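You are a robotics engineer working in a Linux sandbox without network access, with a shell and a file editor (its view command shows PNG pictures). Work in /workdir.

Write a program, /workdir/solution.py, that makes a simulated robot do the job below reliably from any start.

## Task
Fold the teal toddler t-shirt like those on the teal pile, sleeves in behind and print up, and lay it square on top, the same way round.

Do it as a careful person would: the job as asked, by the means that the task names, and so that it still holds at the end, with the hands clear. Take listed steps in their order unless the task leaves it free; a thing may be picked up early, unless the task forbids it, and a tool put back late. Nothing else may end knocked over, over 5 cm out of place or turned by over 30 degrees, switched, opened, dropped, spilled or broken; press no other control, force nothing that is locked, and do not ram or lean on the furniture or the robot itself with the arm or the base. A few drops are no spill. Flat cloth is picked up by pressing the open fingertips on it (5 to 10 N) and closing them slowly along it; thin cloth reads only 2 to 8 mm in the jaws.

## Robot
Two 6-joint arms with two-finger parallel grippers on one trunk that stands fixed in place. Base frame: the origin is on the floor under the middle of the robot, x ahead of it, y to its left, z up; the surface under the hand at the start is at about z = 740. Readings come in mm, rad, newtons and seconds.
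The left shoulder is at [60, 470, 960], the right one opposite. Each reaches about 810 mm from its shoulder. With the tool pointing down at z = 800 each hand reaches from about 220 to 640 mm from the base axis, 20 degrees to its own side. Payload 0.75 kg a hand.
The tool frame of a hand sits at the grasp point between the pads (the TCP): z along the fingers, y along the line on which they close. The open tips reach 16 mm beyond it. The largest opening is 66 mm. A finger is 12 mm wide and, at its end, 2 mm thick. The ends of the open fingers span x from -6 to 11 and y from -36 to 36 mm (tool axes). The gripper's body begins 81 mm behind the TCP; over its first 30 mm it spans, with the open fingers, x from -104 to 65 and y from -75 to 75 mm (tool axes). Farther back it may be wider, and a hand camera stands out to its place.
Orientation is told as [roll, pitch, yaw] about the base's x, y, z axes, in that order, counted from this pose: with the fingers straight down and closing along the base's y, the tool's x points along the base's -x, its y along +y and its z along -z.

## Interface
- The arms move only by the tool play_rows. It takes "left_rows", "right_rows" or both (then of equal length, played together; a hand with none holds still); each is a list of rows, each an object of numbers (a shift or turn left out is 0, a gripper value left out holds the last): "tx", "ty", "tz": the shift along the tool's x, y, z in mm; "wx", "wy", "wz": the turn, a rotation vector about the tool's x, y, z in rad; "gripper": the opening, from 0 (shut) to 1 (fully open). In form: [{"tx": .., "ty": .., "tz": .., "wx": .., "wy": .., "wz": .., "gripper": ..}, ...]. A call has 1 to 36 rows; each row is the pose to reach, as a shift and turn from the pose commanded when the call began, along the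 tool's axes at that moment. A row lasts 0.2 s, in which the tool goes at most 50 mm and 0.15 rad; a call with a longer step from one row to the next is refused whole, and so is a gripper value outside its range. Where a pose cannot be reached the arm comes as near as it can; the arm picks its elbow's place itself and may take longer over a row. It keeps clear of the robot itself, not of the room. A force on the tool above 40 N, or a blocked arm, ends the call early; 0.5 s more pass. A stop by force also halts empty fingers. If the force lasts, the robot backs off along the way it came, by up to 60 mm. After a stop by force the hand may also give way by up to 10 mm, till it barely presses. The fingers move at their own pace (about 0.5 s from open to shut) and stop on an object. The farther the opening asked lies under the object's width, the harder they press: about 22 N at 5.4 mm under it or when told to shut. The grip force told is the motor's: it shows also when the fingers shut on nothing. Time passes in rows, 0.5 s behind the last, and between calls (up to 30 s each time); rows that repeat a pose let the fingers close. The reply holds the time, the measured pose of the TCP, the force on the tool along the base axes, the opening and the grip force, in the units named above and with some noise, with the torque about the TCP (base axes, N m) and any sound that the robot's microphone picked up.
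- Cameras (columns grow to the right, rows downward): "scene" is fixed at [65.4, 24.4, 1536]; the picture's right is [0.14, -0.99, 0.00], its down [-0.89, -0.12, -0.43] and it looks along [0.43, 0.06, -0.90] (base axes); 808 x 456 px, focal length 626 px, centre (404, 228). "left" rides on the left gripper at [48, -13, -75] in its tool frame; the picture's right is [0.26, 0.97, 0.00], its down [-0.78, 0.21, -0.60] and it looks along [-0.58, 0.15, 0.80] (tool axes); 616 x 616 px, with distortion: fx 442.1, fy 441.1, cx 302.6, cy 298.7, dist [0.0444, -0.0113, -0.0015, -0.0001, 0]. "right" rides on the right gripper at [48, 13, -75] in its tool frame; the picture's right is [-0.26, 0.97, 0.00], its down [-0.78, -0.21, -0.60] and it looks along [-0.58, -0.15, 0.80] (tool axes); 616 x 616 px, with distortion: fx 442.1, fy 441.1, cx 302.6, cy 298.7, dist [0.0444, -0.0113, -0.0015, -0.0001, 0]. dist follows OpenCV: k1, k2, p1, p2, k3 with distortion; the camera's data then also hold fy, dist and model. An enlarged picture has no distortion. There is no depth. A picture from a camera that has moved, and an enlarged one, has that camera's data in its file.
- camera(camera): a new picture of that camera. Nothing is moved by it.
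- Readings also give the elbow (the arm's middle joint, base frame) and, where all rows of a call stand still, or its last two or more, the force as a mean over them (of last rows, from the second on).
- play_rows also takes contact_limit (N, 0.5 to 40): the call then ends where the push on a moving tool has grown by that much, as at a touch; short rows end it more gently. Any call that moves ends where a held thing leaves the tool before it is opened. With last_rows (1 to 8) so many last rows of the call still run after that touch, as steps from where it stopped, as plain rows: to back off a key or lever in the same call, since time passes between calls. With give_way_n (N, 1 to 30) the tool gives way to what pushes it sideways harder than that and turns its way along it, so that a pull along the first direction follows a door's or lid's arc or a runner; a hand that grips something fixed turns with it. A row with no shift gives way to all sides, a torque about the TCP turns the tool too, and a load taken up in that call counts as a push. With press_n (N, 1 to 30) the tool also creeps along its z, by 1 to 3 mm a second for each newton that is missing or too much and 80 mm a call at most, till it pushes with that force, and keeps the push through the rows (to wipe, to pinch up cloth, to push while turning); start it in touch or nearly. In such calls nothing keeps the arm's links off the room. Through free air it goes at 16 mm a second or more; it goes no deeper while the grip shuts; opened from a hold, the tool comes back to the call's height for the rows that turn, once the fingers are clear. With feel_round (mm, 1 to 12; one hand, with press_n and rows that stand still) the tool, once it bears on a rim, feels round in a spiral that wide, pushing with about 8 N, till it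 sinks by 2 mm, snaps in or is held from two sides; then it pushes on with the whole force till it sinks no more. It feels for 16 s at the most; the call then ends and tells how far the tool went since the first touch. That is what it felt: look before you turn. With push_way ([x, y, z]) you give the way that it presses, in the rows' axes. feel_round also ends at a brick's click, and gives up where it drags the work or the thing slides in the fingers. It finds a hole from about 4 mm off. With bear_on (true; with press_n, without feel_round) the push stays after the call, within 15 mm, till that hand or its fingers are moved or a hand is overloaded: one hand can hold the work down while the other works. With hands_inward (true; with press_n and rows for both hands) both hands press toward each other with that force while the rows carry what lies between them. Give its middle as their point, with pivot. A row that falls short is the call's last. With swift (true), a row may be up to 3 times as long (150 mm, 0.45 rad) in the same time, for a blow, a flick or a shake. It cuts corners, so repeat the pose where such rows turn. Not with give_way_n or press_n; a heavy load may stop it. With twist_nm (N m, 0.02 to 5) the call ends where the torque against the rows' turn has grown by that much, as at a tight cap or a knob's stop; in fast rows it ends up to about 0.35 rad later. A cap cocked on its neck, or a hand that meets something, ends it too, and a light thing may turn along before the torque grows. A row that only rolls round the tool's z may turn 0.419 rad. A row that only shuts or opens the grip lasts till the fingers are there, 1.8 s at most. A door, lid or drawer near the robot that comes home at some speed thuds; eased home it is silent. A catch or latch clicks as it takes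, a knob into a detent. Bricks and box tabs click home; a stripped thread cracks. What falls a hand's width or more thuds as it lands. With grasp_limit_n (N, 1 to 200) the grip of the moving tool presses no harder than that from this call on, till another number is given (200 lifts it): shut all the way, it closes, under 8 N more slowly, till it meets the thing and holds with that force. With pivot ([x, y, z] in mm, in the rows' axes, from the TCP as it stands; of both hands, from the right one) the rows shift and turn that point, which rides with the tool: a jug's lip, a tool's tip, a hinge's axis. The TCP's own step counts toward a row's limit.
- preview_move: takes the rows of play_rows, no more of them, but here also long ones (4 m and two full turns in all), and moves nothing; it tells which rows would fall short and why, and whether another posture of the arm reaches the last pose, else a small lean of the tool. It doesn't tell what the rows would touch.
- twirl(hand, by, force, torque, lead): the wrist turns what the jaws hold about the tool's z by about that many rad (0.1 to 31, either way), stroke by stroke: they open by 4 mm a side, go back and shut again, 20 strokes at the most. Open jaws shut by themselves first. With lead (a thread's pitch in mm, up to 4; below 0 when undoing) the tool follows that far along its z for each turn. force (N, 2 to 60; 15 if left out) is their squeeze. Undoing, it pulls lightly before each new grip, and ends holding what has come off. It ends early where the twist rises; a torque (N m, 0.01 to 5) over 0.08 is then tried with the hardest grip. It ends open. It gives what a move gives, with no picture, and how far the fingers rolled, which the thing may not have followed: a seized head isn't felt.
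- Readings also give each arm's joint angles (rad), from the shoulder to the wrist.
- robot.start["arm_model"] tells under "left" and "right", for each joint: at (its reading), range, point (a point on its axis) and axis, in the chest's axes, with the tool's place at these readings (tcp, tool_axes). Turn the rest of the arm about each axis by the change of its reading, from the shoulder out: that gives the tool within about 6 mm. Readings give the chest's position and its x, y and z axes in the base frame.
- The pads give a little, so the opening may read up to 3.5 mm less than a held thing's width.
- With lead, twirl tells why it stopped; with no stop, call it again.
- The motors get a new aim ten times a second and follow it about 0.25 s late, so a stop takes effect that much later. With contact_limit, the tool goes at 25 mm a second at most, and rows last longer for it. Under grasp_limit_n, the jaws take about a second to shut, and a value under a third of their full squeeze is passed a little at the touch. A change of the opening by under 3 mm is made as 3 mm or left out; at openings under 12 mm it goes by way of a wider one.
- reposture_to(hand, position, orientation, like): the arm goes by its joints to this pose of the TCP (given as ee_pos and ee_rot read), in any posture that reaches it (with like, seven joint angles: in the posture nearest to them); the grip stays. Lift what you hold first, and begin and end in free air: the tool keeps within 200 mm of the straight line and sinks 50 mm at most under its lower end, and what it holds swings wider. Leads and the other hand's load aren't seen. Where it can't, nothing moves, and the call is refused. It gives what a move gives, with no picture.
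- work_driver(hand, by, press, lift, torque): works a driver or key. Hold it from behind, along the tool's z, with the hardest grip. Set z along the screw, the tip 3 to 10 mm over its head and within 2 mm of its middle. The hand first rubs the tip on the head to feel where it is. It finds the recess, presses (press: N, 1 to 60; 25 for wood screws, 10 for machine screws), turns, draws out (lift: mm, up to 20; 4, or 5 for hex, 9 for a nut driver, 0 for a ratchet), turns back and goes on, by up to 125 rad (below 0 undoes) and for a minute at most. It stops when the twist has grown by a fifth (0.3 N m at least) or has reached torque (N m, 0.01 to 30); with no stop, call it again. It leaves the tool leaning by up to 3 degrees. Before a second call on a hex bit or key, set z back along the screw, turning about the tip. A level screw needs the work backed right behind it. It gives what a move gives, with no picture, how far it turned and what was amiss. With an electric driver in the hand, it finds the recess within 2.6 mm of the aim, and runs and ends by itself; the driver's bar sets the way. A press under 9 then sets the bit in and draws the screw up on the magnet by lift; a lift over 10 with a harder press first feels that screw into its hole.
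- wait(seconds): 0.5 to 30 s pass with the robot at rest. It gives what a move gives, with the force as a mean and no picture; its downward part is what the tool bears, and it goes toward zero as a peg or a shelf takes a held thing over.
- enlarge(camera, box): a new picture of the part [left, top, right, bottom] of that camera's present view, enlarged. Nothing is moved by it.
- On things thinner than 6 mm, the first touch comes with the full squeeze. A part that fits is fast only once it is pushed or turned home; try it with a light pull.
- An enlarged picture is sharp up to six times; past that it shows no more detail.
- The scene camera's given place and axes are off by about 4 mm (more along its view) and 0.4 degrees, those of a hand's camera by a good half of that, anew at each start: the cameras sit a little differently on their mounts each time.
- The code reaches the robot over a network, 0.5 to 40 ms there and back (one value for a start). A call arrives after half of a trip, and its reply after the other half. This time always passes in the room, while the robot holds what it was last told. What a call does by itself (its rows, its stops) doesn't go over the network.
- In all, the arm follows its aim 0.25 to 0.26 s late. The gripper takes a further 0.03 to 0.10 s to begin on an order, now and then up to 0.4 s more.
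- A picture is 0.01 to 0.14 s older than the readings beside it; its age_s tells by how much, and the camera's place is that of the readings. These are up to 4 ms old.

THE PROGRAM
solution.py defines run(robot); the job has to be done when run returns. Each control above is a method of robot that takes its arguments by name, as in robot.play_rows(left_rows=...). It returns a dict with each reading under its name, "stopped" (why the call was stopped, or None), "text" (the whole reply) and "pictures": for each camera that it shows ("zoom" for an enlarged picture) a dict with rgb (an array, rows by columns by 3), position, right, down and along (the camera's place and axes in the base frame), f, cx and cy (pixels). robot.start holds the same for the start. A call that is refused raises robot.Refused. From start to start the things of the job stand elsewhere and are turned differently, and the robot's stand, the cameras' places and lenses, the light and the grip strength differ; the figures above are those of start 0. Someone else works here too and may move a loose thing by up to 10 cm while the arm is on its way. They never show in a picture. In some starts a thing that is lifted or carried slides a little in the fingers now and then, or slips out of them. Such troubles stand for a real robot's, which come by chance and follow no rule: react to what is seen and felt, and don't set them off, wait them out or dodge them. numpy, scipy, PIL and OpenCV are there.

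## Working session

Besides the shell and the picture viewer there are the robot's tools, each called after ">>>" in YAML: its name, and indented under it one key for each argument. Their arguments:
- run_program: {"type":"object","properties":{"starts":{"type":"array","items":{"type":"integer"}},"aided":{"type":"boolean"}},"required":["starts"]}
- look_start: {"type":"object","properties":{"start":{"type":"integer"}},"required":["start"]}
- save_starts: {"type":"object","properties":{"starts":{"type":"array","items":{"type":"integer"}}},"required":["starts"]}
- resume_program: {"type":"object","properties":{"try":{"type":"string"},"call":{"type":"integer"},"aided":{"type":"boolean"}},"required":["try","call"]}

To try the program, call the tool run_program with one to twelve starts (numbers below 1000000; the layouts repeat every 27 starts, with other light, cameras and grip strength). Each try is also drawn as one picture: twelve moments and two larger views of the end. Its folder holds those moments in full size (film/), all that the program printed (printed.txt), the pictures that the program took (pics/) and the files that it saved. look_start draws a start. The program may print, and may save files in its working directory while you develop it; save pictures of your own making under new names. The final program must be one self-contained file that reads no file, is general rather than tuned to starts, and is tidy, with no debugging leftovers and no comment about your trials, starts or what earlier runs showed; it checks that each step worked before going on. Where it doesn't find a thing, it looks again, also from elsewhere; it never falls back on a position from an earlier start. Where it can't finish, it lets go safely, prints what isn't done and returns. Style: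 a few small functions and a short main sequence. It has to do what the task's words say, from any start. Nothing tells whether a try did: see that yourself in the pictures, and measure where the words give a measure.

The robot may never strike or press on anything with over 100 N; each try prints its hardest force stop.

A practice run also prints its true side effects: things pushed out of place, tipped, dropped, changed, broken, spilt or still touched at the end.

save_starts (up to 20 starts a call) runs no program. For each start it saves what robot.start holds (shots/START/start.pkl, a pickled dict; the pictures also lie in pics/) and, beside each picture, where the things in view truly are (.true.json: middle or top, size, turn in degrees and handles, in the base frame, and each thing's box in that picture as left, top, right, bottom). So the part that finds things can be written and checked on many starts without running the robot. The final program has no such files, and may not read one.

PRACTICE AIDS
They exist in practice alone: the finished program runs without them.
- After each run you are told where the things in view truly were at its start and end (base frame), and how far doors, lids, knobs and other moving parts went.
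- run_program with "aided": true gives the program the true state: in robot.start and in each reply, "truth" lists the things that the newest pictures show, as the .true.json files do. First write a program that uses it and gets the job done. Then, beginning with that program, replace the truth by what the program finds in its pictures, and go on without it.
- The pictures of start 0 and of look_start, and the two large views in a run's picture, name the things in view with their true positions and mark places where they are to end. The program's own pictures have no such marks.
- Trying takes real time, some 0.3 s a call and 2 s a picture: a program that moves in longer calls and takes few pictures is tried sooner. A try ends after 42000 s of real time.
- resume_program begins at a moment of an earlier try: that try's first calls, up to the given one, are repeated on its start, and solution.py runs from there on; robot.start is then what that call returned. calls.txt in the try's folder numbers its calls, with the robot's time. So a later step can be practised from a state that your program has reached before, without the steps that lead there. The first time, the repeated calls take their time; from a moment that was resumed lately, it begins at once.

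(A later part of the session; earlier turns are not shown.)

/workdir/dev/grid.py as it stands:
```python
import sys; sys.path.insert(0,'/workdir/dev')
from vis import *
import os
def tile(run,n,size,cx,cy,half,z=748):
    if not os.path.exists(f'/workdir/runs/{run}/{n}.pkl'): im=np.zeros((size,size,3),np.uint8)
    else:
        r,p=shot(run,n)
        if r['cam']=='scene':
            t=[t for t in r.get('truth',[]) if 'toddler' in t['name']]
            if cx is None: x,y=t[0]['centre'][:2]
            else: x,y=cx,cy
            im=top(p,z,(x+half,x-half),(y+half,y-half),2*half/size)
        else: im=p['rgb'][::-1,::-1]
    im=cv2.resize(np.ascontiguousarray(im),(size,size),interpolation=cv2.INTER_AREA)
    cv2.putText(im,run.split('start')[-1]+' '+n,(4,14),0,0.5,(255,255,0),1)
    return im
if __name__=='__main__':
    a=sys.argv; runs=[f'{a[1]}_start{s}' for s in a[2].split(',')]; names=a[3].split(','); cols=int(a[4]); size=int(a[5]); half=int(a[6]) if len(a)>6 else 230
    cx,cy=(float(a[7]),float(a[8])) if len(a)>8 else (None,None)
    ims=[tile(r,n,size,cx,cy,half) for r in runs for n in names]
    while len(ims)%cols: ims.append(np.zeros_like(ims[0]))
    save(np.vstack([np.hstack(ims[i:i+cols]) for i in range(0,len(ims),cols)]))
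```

>>> run_program:
  starts: [13,40,67,94,121,148,175,202]
  aided: true

```text
start 13: the program ran to its end; ended at 53 s after 45 calls; force stops 0; side effects: none; picture: runs/010_start13/film.png
truly, at the start (base frame, mm): teal toddler t-shirt middle [460.0, 15.0, 742.0], its own corners (two of the hem, then the upper outer ends) [[256.0, -137.0, 742.0], [254.0, 164.0, 742.0], [559.0, 246.0, 743.0], [562.0, -214.0, 743.0]], the middle of its top edge [640.0, 16.0, 742.0], 100% lying open; folded teal t-shirt middle [333.0, -415.0, 770.0], turned -75.0 degrees; folded teal t-shirt middle [336.0, -405.0, 750.0], turned -77.0 degrees
truly, at the end (base frame, mm): teal toddler t-shirt middle [459.0, 16.0, 747.0], its own corners (two of the hem, then the upper outer ends) [[260.0, -54.0, 747.0], [257.0, 88.0, 747.0], [546.0, -16.0, 754.0], [568.0, 48.0, 755.0]], the middle of its top edge [637.0, 13.0, 742.0], 57% lying open

start 40: the program ran to its end; ended at 53 s after 45 calls; force stops 0; side effects: none; picture: runs/010_start40/film.png
truly, at the start (base frame, mm): teal toddler t-shirt middle [460.0, 15.0, 742.0], its own corners (two of the hem, then the upper outer ends) [[256.0, -137.0, 742.0], [254.0, 164.0, 742.0], [559.0, 246.0, 743.0], [562.0, -214.0, 743.0]], the middle of its top edge [640.0, 16.0, 742.0], 100% lying open; folded teal t-shirt middle [333.0, -415.0, 770.0], turned -75.0 degrees; folded teal t-shirt middle [336.0, -405.0, 750.0], turned -77.0 degrees
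truly, at the end (base frame, mm): teal toddler t-shirt middle [463.0, 16.0, 747.0], its own corners (two of the hem, then the upper outer ends) [[264.0, -49.0, 746.0], [263.0, 82.0, 746.0], [565.0, -8.0, 755.0], [571.0, 39.0, 758.0]], the middle of its top edge [639.0, 13.0, 742.0], 58% lying open; folded teal t-shirt middle [333.0, -415.0, 770.0], turned -75.0 degrees; folded teal t-shirt middle [336.0, -405.0, 750.0], turned -77.0 degrees

start 67: the program ran to its end; ended at 59 s after 45 calls; force stops 0; side effects: none; picture: runs/010_start67/film.png
truly, at the start (base frame, mm): teal toddler t-shirt middle [460.0, 15.0, 742.0], its own corners (two of the hem, then the upper outer ends) [[256.0, -137.0, 742.0], [254.0, 164.0, 742.0], [559.0, 246.0, 743.0], [563.0, -214.0, 743.0]], the middle of its top edge [640.0, 17.0, 742.0], 100% lying open; folded teal t-shirt middle [333.0, -415.0, 770.0], turned -75.0 degrees
truly, at the end (base frame, mm): teal toddler t-shirt middle [460.0, 16.0, 747.0], its own corners (two of the hem, then the upper outer ends) [[261.0, -60.0, 747.0], [259.0, 86.0, 747.0], [551.0, -9.0, 755.0], [566.0, 47.0, 753.0]], the middle of its top edge [638.0, 18.0, 742.0], 59% lying open; folded teal t-shirt middle [333.0, -415.0, 770.0], turned -75.0 degrees; folded teal t-shirt middle [337.0, -405.0, 750.0], turned -77.0 degrees

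start 94: the program ran to its end; ended at 65 s after 45 calls; force stops 0; side effects: none; picture: runs/010_start94/film.png
truly, at the start (base frame, mm): teal toddler t-shirt middle [460.0, 15.0, 742.0], its own corners (two of the hem, then the upper outer ends) [[256.0, -137.0, 742.0], [254.0, 164.0, 742.0], [559.0, 246.0, 743.0], [562.0, -214.0, 743.0]], the middle of its top edge [640.0, 16.0, 742.0], 100% lying open; folded teal t-shirt middle [333.0, -415.0, 770.0], turned -75.0 degrees; folded teal t-shirt middle [336.0, -405.0, 750.0], turned -77.0 degrees
truly, at the end (base frame, mm): teal toddler t-shirt middle [463.0, 17.0, 747.0], its own corners (two of the hem, then the upper outer ends) [[264.0, -51.0, 746.0], [263.0, 85.0, 746.0], [567.0, -5.0, 755.0], [571.0, 44.0, 760.0]], the middle of its top edge [639.0, 12.0, 742.0], 57% lying open

start 121: the program ran to its end; ended at 56 s after 45 calls; force stops 0; side effects: none; picture: runs/010_start121/film.png
truly, at the start (base frame, mm): teal toddler t-shirt middle [460.0, 15.0, 742.0], its own corners (two of the hem, then the upper outer ends) [[256.0, -137.0, 742.0], [254.0, 164.0, 742.0], [559.0, 246.0, 743.0], [563.0, -214.0, 743.0]], the middle of its top edge [640.0, 17.0, 742.0], 100% lying open; folded teal t-shirt middle [333.0, -415.0, 770.0], turned -75.0 degrees; folded teal t-shirt middle [337.0, -405.0, 750.0], turned -77.0 degrees
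truly, at the end (base frame, mm): teal toddler t-shirt middle [461.0, 17.0, 747.0], its own corners (two of the hem, then the upper outer ends) [[261.0, -50.0, 747.0], [260.0, 94.0, 747.0], [558.0, -24.0, 752.0], [557.0, 58.0, 763.0]], the middle of its top edge [638.0, 7.0, 742.0], 56% lying open

start 148: the program ran to its end; ended at 60 s after 45 calls; force stops 0; side effects: none; picture: runs/010_start148/film.png
truly, at the start (base frame, mm): teal toddler t-shirt middle [460.0, 15.0, 742.0], its own corners (two of the hem, then the upper outer ends) [[256.0, -137.0, 742.0], [254.0, 164.0, 742.0], [559.0, 246.0, 743.0], [562.0, -214.0, 743.0]], the middle of its top edge [640.0, 16.0, 742.0], 100% lying open; folded teal t-shirt middle [333.0, -415.0, 770.0], turned -75.0 degrees; folded teal t-shirt middle [336.0, -405.0, 750.0], turned -77.0 degrees
truly, at the end (base frame, mm): teal toddler t-shirt middle [463.0, 17.0, 747.0], its own corners (two of the hem, then the upper outer ends) [[265.0, -46.0, 747.0], [263.0, 82.0, 746.0], [564.0, -12.0, 752.0], [575.0, 43.0, 752.0]], the middle of its top edge [639.0, 14.0, 742.0], 58% lying open

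start 175: the program ran to its end; ended at 65 s after 45 calls; force stops 0; side effects: none; picture: runs/010_start175/film.png
truly, at the start (base frame, mm): teal toddler t-shirt middle [460.0, 15.0, 742.0], its own corners (two of the hem, then the upper outer ends) [[256.0, -137.0, 742.0], [254.0, 164.0, 742.0], [559.0, 246.0, 743.0], [562.0, -214.0, 743.0]], the middle of its top edge [640.0, 16.0, 742.0], 100% lying open; folded teal t-shirt middle [333.0, -415.0, 770.0], turned -75.0 degrees; folded teal t-shirt middle [336.0, -405.0, 750.0], turned -77.0 degrees
truly, at the end (base frame, mm): teal toddler t-shirt middle [462.0, 18.0, 747.0], its own corners (two of the hem, then the upper outer ends) [[263.0, -65.0, 747.0], [259.0, 91.0, 747.0], [550.0, 16.0, 762.0], [564.0, 47.0, 762.0]], the middle of its top edge [639.0, 17.0, 742.0], 59% lying open

start 202: the program ran to its end; ended at 63 s after 45 calls; force stops 0; side effects: none; picture: runs/010_start202/film.png
truly, at the start (base frame, mm): teal toddler t-shirt middle [460.0, 15.0, 742.0], its own corners (two of the hem, then the upper outer ends) [[256.0, -137.0, 742.0], [254.0, 164.0, 742.0], [559.0, 246.0, 743.0], [562.0, -214.0, 743.0]], the middle of its top edge [640.0, 16.0, 742.0], 100% lying open; folded teal t-shirt middle [333.0, -415.0, 770.0], turned -75.0 degrees; folded teal t-shirt middle [336.0, -405.0, 750.0], turned -77.0 degrees
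truly, at the end (base frame, mm): teal toddler t-shirt middle [464.0, 16.0, 747.0], its own corners (two of the hem, then the upper outer ends) [[266.0, -48.0, 747.0], [264.0, 78.0, 747.0], [569.0, -9.0, 753.0], [575.0, 42.0, 760.0]], the middle of its top edge [640.0, 15.0, 742.0], 57% lying open
```

```bash
cd /workdir; python3 dev/grid.py 010 13,40,67,94,121,148,175,202 rend,half,end 6 290 215; cut -c1-200 runs/010_start13/log.txt | tail -22
```

```text
pinch t=33.8 right cmd=[-70.  67. 728.] err=[ 184.5 -275.5  112.8] rerr=[-3.9 -4.6 25.4] F=[-3.9, -8.0, -0.1] gap=0.0 gf=25.7  
raise t=37.0 left cmd=[ 67.  61. 900.] err=[210.8 126.8 125. ] rerr=[  4.6  -4.6 -27. ] F=[-7.0, 7.1, -5.4] gap=0.0 gf=25.3  
raise t=37.0 right cmd=[ 69. -75. 900.] err=[ 214.3 -192.8  131. ] rerr=[-4.  -4.3 25.2] F=[-6.5, -5.6, -5.2] gap=0.0 gf=25.8  
truth raised [[260.0, -54.0, 747.0], [257.0, 88.0, 747.0], [546.0, -16.0, 754.0], [568.0, 48.0, 755.0]] [637.0, 13.0, 742.0] 769.0
neck [640.23051806   8.87104248]
over t=39.8 left cmd=[609.  80. 762.] err=[-117.    12.2  248.2] rerr=[ 14.8   4.7 -26.1] F=[-11.6, 6.8, -3.6] gap=0.0 gf=24.6  left hand out of reach, approached as far as the arm can: row 11 (row 11
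over t=39.8 right cmd=[611. -56. 762.] err=[-96.9 -94.3 250.6] rerr=[-18.8   8.5  24.1] F=[-19.6, -11.3, -7.9] gap=0.0 gf=25.6  left hand out of reach, approached as far as the arm can: row 11 (row 11
truth over [[260.0, -54.0, 747.0], [257.0, 88.0, 747.0], [546.0, -16.0, 754.0], [568.0, 48.0, 755.0]] [637.0, 13.0, 742.0] 769.0
rel t=41.9 left cmd=[330. 430. 930.] err=[ 194.1 -352.7   86.9] rerr=[-21.7   8.6  60.7] F=[-8.1, 5.5, -1.5] gap=21.9 gf=0.0  left hand out of reach, approached as far as the arm can: row 5 (row 5: th
rel t=41.9 right cmd=[ 330. -560.  950.] err=[219.5 431.4  85.4] rerr=[ 23.8   9.1 -59.5] F=[-8.3, -4.1, -2.6] gap=21.9 gf=0.1  left hand out of reach, approached as far as the arm can: row 5 (row 5: 
truth half [[260.0, -54.0, 747.0], [257.0, 88.0, 747.0], [546.0, -16.0, 754.0], [568.0, 48.0, 755.0]] [637.0, 13.0, 742.0] 769.0
above t=42.8 right cmd=[627.  13. 754.] err=[ -73.9 -139.4  280.6] rerr=[   4.7   51.6 -140.3] F=[-7.8, -3.9, -0.5] gap=41.0 gf=0.0  right hand out of reach, approached as far as the arm can: row 1 (r
press t=46.5 right cmd=[700. 152. 728.] err=[-148.1 -382.   167.1] rerr=[   1.5   51.4 -140.8] F=[19.1, 6.4, -0.1] gap=49.0 gf=0.1  
pinch t=48.1 right cmd=[676. 152. 728.] err=[-101.3 -373.7  191.6] rerr=[   4.5   51.5 -140.5] F=[-18.4, -5.6, -3.1] gap=0.0 gf=26.3  
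lift t=50.2 right cmd=[497.  10. 960.] err=[  75.7 -151.3   54.1] rerr=[  14.3   30.2 -148. ] F=[-4.9, -1.6, 0.5] gap=0.0 gf=25.3  right hand out of reach, approached as far as the arm can: row 8 (row
truth hang [[260.0, -54.0, 747.0], [257.0, 88.0, 747.0], [546.0, -16.0, 754.0], [568.0, 48.0, 755.0]] [637.0, 13.0, 742.0] 769.0
carry t=51.0 right cmd=[ 256. -433.  960.] err=[315.7 291.5  49.8] rerr=[23.  -7.  14.9] F=[1.8, -0.7, 2.2] gap=0.0 gf=25.3  right hand out of reach, approached as far as the arm can: row 1 (row 1: th
truth there [[260.0, -54.0, 747.0], [257.0, 88.0, 747.0], [546.0, -16.0, 754.0], [568.0, 48.0, 755.0]] [637.0, 13.0, 742.0] 769.0
lay t=52.1 right cmd=[ 389. -397.  792.] err=[184.4 269.  188.6] rerr=[ 37.4 -42.8   6.7] F=[-10.0, -4.3, -4.4] gap=0.0 gf=25.7  right hand out of reach, approached as far as the arm can: row 3 (row 3
truth laid [[260.0, -54.0, 747.0], [257.0, 88.0, 747.0], [546.0, -16.0, 754.0], [568.0, 48.0, 755.0]] [637.0, 13.0, 742.0] 769.0
rel t=53.2 right cmd=[ 200. -700. 1000.] err=[373.7 572.4 -10.4] rerr=[23.9 -3.7 -0.4] F=[-9.4, -5.9, -1.4] gap=26.0 gf=0.0  right hand out of reach, approached as far as the arm can: row 2 (row 2: th
truth end [[260.0, -54.0, 747.0], [257.0, 88.0, 747.0], [546.0, -16.0, 754.0], [568.0, 48.0, 755.0]] [637.0, 13.0, 742.0] 769.0
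```

View /workdir/m.png

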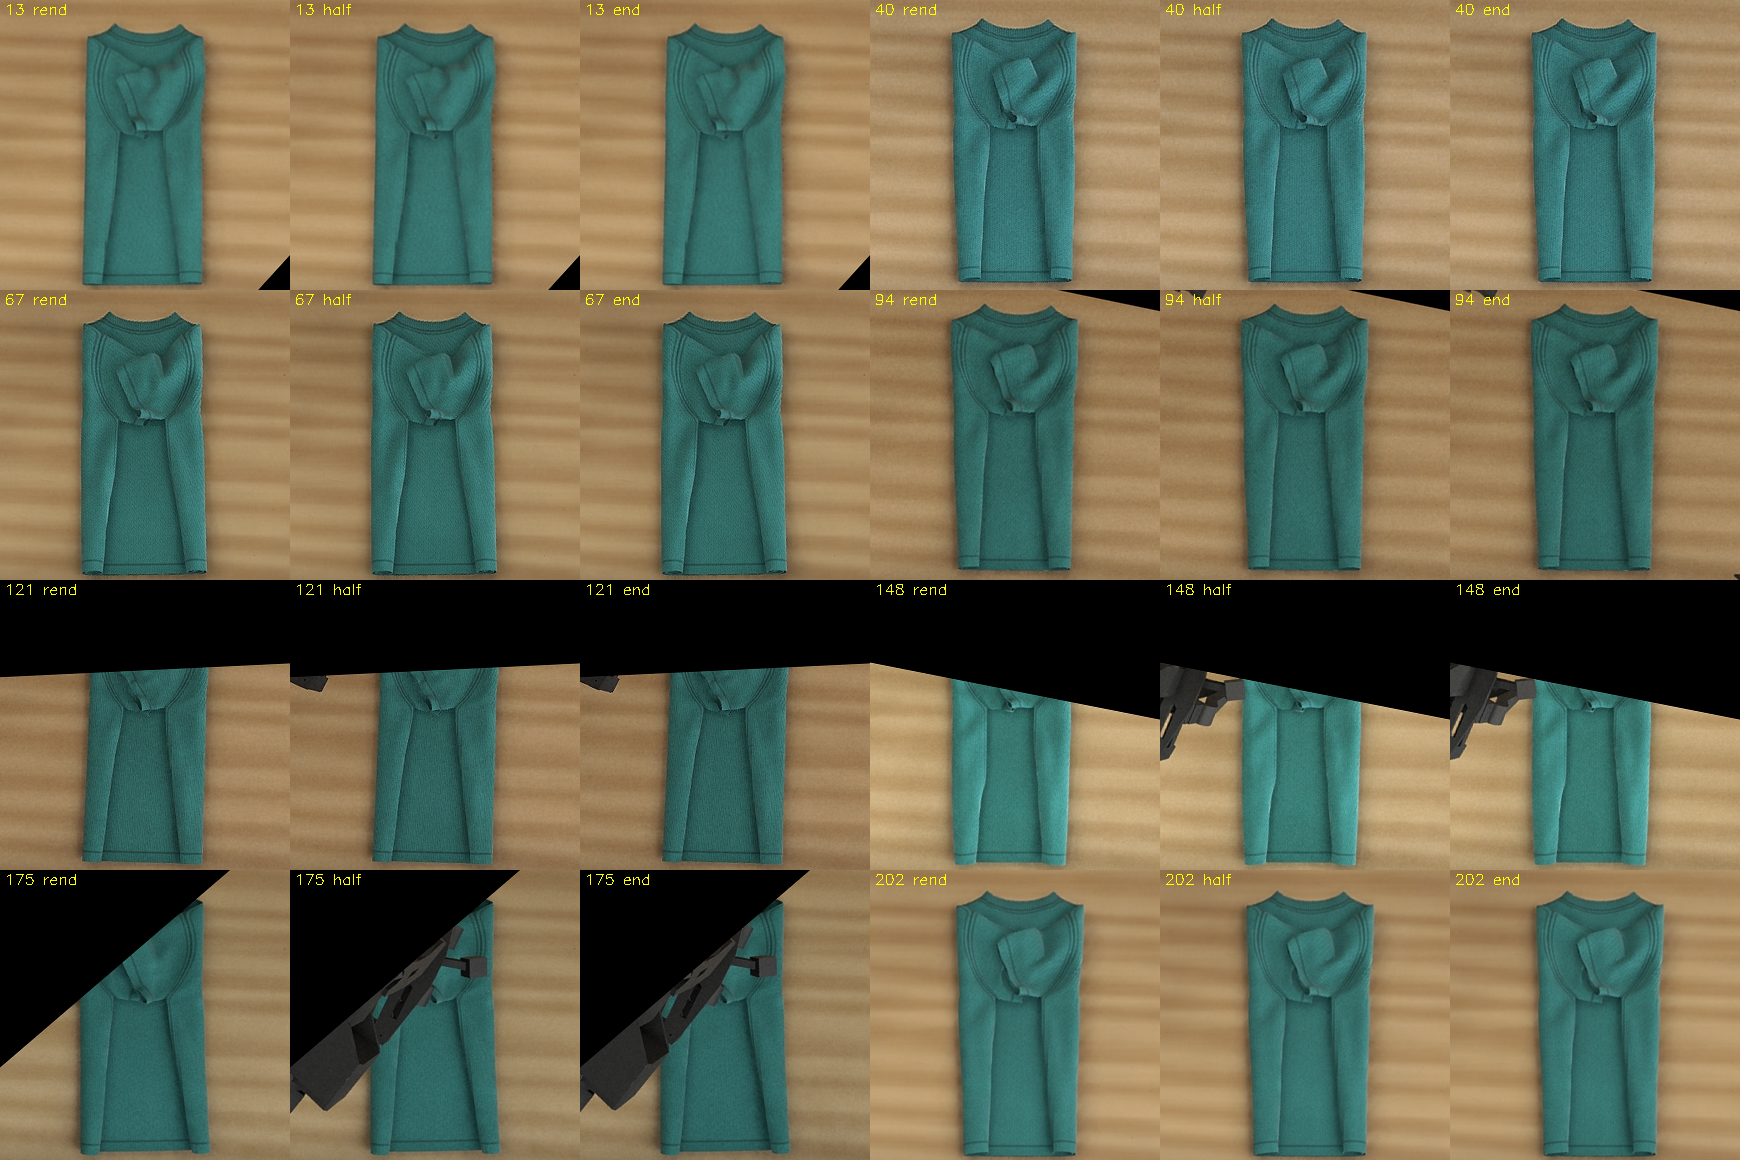

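```bash
cd /workdir; cat dev/lib.py; echo ------; cat dev/e7.py; ls runs | tail -20
```

```text
import numpy as np, cv2, time
from scipy.spatial.transform import Rotation as Rot
R0=np.diag([-1.,1,-1]); TABLE=740.; UP=np.array([0,0,1.]); TIP=16.
SH={'left':np.array([60,470,960.]),'right':np.array([60,-470,960.])}
SIDE={'left':1,'right':-1}
def log(*a):
    with open('log.txt','a') as f: print(*a,file=f)
def rot_of(rpy): return Rot.from_euler('xyz',rpy).as_matrix()@R0
def turn(axis,deg): return Rot.from_rotvec(np.asarray(axis,float)*np.radians(deg)).as_matrix()
def dirv(deg): return np.array([np.cos(np.radians(deg)),np.sin(np.radians(deg)),0])
def pose(yaw=0,tilt=0,roll=0):
    """yaw about z; tilt>0: fingers point toward the yaw direction; roll>0: fingers point to its left (deg)"""
    return (Rot.from_euler('z',yaw,degrees=True)*Rot.from_euler('y',-tilt,degrees=True)*Rot.from_euler('x',roll,degrees=True)).as_matrix()@R0
def lean(R,toward,deg):
    """lean the hand's body toward a level direction"""
    t=np.array([toward[0],toward[1],0.]); return turn(np.cross(UP,t/np.linalg.norm(t)),deg)@R
def overreach(h,tip,R):
    w=tip-216*R[:,2]-SH[h]
    return np.hypot(w[0],w[1])-(302+np.sqrt(max(300**2-min(w[2]-46,0)**2-max(w[2]-46,0)**2,0)))
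def lean_to_reach(h,p,R,margin=10):
    for a in range(0,50):
        Q=lean(R,SH[h]-p,a)
        if overreach(h,p,Q)<=-margin: break
    return Q
class Bot:
    """poses are those of the fingertips' middle"""
    def __init__(s,robot,verbose=True):
        s.r=robot; s.last=robot.start; s.v=verbose
        s.p={};s.R={};s.g={}
        for h in('left','right'):
            s.sync(h); s.g[h]=s.last[h+'_finger_gap']
            if s.g[h]<15: s.g[h]=0
        for t in s.last.get('truth',[]):
            if 'toddler' in t['name']: s.shirt=t
    def rot(s,h): return rot_of(s.last[h+'_ee_rot'])
    def pos(s,h): return np.array(s.last[h+'_ee_pos'])+TIP*s.rot(h)[:,2]
    def sync(s,h): s.p[h]=s.pos(h); s.R[h]=s.rot(h)
    def show(s,tag,hs=('left','right')):
        l=s.last
        for h in hs:
            log(f"{tag} t={l['clock']:.1f} {h} cmd={np.round(s.p[h])} err={np.round(s.pos(h)-s.p[h],1)} rerr={np.round(np.degrees(Rot.from_matrix(s.rot(h)@s.R[h].T).as_rotvec()),1)} F={l[h+'_contact_force']} gap={l[h+'_finger_gap']} gf={l[h+'_gripper_force']}",l['stopped'] or '', ' | '.join(x for x in l['text'].split('\n') if 'short' in x)[:200])
    def rows(s,h,path):
        out=[]; p0=s.p[h]-TIP*s.R[h][:,2]
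        for p,R,g in path:
            t=s.R[h].T@(p-TIP*R[:,2]-p0); w=Rot.from_matrix(s.R[h].T@R).as_rotvec()
            out.append(dict(tx=float(t[0]),ty=float(t[1]),tz=float(t[2]),wx=float(w[0]),wy=float(w[1]),wz=float(w[2]),gripper=float(np.clip(g/66,0,1))))
        return out
    def play(s,paths,tag='',**kw):
        n=max(len(p) for p in paths.values())
        paths={h:list(p)+[p[-1]]*(n-len(p)) for h,p in paths.items()}
        k=int(np.ceil(n/36)); m=int(np.ceil(n/k))
        for i in range(0,n,m):
            s.last=s.r.play_rows(**{h+'_rows':s.rows(h,p[i:i+m]) for h,p in paths.items()},**kw)
            for h,p in paths.items(): s.p[h],s.R[h],s.g[h]=p[min(n,i+m)-1]
            if s.last['stopped']:
                for h in paths: s.sync(h)
                break
        if s.v: s.show(tag,list(paths))
        return s.last
    def go(s,goals,step=45,tag='',wstep=0.14,**kw):
        """goals: hand -> list of (p,R,g[,step]) waypoints (None keeps); hands are kept in step waypoint by waypoint"""
        goals={h:(w if isinstance(w,list) else [w]) for h,w in goals.items()}
        cur={h:(s.p[h],s.R[h],s.g[h]) for h in goals}; paths={h:[] for h in goals}
        for k in range(max(len(w) for w in goals.values())):
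            nxt={};n=1
            for h,w in goals.items():
                q=w[min(k,len(w)-1)]; st=q[3] if len(q)>3 else step
                nxt[h]=tuple(c if v is None else (np.array(v,float) if i<2 else v) for i,(v,c) in enumerate(zip(q,cur[h])))
                n=max(n,np.ceil(np.linalg.norm(nxt[h][0]-cur[h][0])/st),np.ceil(Rot.from_matrix(cur[h][1].T@nxt[h][1]).magnitude()/wstep))
            n=int(n)
            for h in goals:
                a,b=cur[h],nxt[h]; w=Rot.from_matrix(a[1].T@b[1]).as_rotvec()
                for i in range(1,n+1):
                    u=i/n; paths[h].append((a[0]+u*(b[0]-a[0]),a[1]@Rot.from_rotvec(u*w).as_matrix(),a[2]+u*(b[2]-a[2])))
            cur=nxt
        return s.play(paths,tag,**kw)
    def snap(s,cam='scene',name=None):
        r=s.r.camera(camera=cam); pic=r['pictures'][cam]
        if name:
            import pickle
            cv2.imwrite(name+'.png',pic['rgb'][:,:,::-1])
            pickle.dump({**{k:v for k,v in {**s.last,**r}.items() if k!='pictures'},'cam':cam,'pic':{k:v for k,v in pic.items() if k!='rgb'}},open(name+'.pkl','wb'))
        for t in r.get('truth',[]):
            if 'toddler' in t['name']:
                s.shirt=t
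                if cam=='scene': log('truth',name,t['own_corners'],t['neck'],t['top_z'])
        return pic
class Frame:
    def __init__(s,o,yaw): s.o=np.array(o[:2],float); s.yaw=yaw
    def at(s,u,v,z=0): return np.array([*s.o,TABLE+z])+u*dirv(s.yaw)+v*dirv(s.yaw+90)
    def of(s,p): d=np.array([p[0]-s.o[0],p[1]-s.o[1],0]); return np.array([d@dirv(s.yaw),d@dirv(s.yaw+90)])
def true_frame(t):
    c=np.array(t['own_corners']);h=(c[0]+c[1])/2;d=np.array(t['neck'])-h
    return Frame(h,np.degrees(np.arctan2(d[1],d[0])))
def pinch(b,specs,margin=8,sink=12,name=None,via=None):
    """specs: hand -> (edge point, outward normal, depth, R)"""
    mid={h:e+n*(margin-d)/2 for h,(e,n,d,R) in specs.items()}
    b.go({h:(via[h] if via and h in via else [])+[(mid[h]+55*UP,R,d+margin),(mid[h]+14*UP,R,d+margin,25)] for h,(e,n,d,R) in specs.items()},tag='above')
    for h in specs: mid[h]=mid[h]+(mid[h]-b.pos(h))*[1,1,0]
    b.go({h:(mid[h]-sink*UP,None,None) for h in specs},tag='press',step=10)
    if name:
        for h in specs: b.snap(h,name+h[0]+'0')
    b.play({h:[(mid[h]-sink*UP-n*k*(d+margin)/2,R,g*(d+margin)) for k,g in((.25,.75),(.5,.5),(.75,.25),(1,0),(1,0))] for h,(e,n,d,R) in specs.items()},tag='pinch')
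    if name:
        for h in specs: b.snap(h,name+h[0]+'1')
PARK={'left':([330,430,930],pose(0),40),'right':([330,-560,950],pose(0),40)}
------
import os
def plate_lean(x): return float(np.clip((262-x)*0.5,0,35))
def fold_seam(b,F,h,name,u=15,v1=35,du=10,top=55):
    s=SIDE[h]; d=26
    e=F.at(u,s*150); R=pose(F.yaw,-plate_lean(min(e[0],F.at(u,s*40)[0])),-s*2)
    pinch(b,{h:(e,s*dirv(F.yaw+90),d,R)},name=name)
    v0=150-d
    way=[(F.at(u+du*k,s*(v0+(v1-v0)*k),z*top),R,0,20) for k,z in((0,.2),(.15,.7),(.5,1),(.8,.75),(1,.2))]
    b.go({h:way},tag='fold')
    b.go({h:[(None,None,22),(F.at(u+du,s*(v1-40),12),None,None,15),(F.at(u+du,s*(v1-40),65),None,None)]},tag='rel')
def fold_sleeve(b,F,h,name,along=45,d=26,du=0,top=68,ext=90,step=25,off=0):
    s=SIDE[h]
    e=np.array([217,188])+along*np.array([0.846,0.533]); n=np.array([-0.533,0.846]); m=e-n*d
    pinch(b,{h:(F.at(e[0],s*e[1])+off,n[0]*dirv(F.yaw)+s*n[1]*dirv(F.yaw+90),d,pose(F.yaw+s*32,0,-s*2))},name=name)
    v0=m[1]; v1=2*ext-v0+12
    way=[]
    for k,z in((0,.18),(.12,.62),(.3,.9),(.5,1),(.7,.9),(.88,.55),(1,.18)):
        P=F.at(m[0]+du*k,s*(v0+(v1-v0)*k),max(12,z*top))
        way.append((P,lean_to_reach(h,P,pose(F.yaw+s*(32-64*k))),0,step))
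    b.go({h:way},tag='fold',wstep=0.15)
    P=way[-1][0]-s*35*dirv(F.yaw+90-s*32)+3*UP; R=lean_to_reach(h,P,pose(F.yaw-s*32))
    b.go({h:[(None,None,22),(P,R,None,15),(P+60*UP,R,None),PARK[h]]},tag='rel')

def half(b,F):
    d=26; n=-dirv(F.yaw)
    Rs={h:pose(F.yaw+s*90,-18,0) for h,s in SIDE.items()}
    Rs={h:lean(R,n,2) for h,R in Rs.items()}
    pinch(b,{h:(F.at(0,s*68),n,d,Rs[h]) for h,s in SIDE.items()},name='h')
    b.go({h:[(F.at(u,s*68,z),None,0,30) for u,z in((d,12),(d+15,70),(d+25,130),(d+45,160))] for h,s in SIDE.items()},tag='raise')
    b.snap('scene','raised')
    neck=F.of(b.shirt['neck']); log('neck',neck)
    u1=neck[0]-7-d+6; u0=d+45; v=neck[1]
    way={h:[] for h in SIDE}
    for k,z in((.3,150),(.6,115),(.85,65),(1,22)):
        for h,s in SIDE.items():
            P=F.at(u0+(u1-u0)*k,s*68+v*k,z); way[h].append((P,lean_to_reach(h,P,Rs[h]),0,25))
    b.go(way,tag='over'); b.snap('scene','over')
    w={}
    for h,s in SIDE.items():
        P=F.at(u1+35,s*68+v,22); R=lean_to_reach(h,P,Rs[h])
        w[h]=[(None,None,22),(P,R,None,15),(P+60*UP,R,None),PARK[h]]
    b.go(w,tag='rel'); b.snap('scene','half')
    G=Frame([0,0],F.yaw); G.o=(np.array(b.shirt['neck'])-G.at(85,0))[:2]
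    return G
def carry(b,G,pile,mode,d):
    h='right'; top=40
    a,L,edge={'collar':(0,185,85),'fold':(180,200,100),'side':(-90,180,90)}[mode]
    n=dirv(G.yaw+a); e=G.at(0,0)+n*edge; yaw=G.yaw+(0 if mode=='side' else 90)
    R=lean(pose(yaw),n,2)
    if mode=='collar': R=lean(pose(yaw,18),n,2)
    pinch(b,{h:(e,n,d,R)},margin=14,name='c')
    p=e-n*d; l=L-d
    b.go({h:[(p+15*UP,None,0,20),(p-n*.15*l+.5*l*UP,None,0,30),(p-n*.45*l+.85*l*UP,None,0,30),(p-n*.7*l+(l+top+30)*UP,pose(yaw),0,30)]},tag='lift')
    b.snap('scene','hang'); b.snap(h,'hangr')
    m=dirv(pile.yaw+(90 if mode=='side' else a)); yaw2=pile.yaw+(0 if mode=='side' else -90)
    end=pile.at(0,0,top)+m*(edge-d+8); start=end-m*l*0.92
    b.go({h:[((b.p[h]+start+(l+30)*UP)/2,pose((yaw+yaw2)/2),0,30),(start+(l+30)*UP,pose(yaw2),0,30)]},tag='carry')
    b.snap('scene','there')
    ln={'collar':40,'fold':0,'side':40}[mode]
    b.go({h:[(start+(end-start)*k+(z*l+12)*UP,lean(pose(yaw2),m,ln*k),0,20) for k,z in((0,.95),(.2,.85),(.5,.62),(.8,.3),(.93,.1),(1,0))]},tag='lay')
    b.snap('scene','laid'); b.snap(h,'laidr')
    b.go({h:[(None,None,26),(end+m*45+14*UP,None,None,15),(end+m*50+90*UP,None,None),([200,-700,1000],pose(-60),None)]},tag='rel')
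    b.snap('scene','end')
def run(robot):
    b=Bot(robot); st=int(os.getcwd().split('start')[-1]); k=st//27
    F=true_frame(b.shirt); b.go(PARK)
    for h in('left','right'):
        fold_sleeve(b,F,h,h[0]+'b',top=42,du=(4,9)[k%2],ext=89); b.snap('scene',h[0]+'end')
        if h=='left':
            c=np.array(b.shirt['own_corners']); d=c[3]-c[0]
            F=Frame([0,0],np.degrees(np.arctan2(d[1],d[0]))+np.degrees(np.arctan2(80,305))); F.o=(c[0]-F.at(0,-150))[:2]
    F.o=(np.array(b.shirt['neck'])-F.at(385,0))[:2]
    G=half(b,F)
    mode,d=[('collar',35),('collar',48),('collar',35),('fold',35),('fold',48),('fold',35),('side',35),('side',48)][k]
    carry(b,G,Frame([333,-412],15),mode,d)
008_start13
008_start2
008_start4
008_start5
009_start13
009_start2
009_start29
009_start40
009_start56
009_start67
009_start83
009_start94
010_start121
010_start13
010_start148
010_start175
010_start202
010_start40
010_start67
010_start94
```

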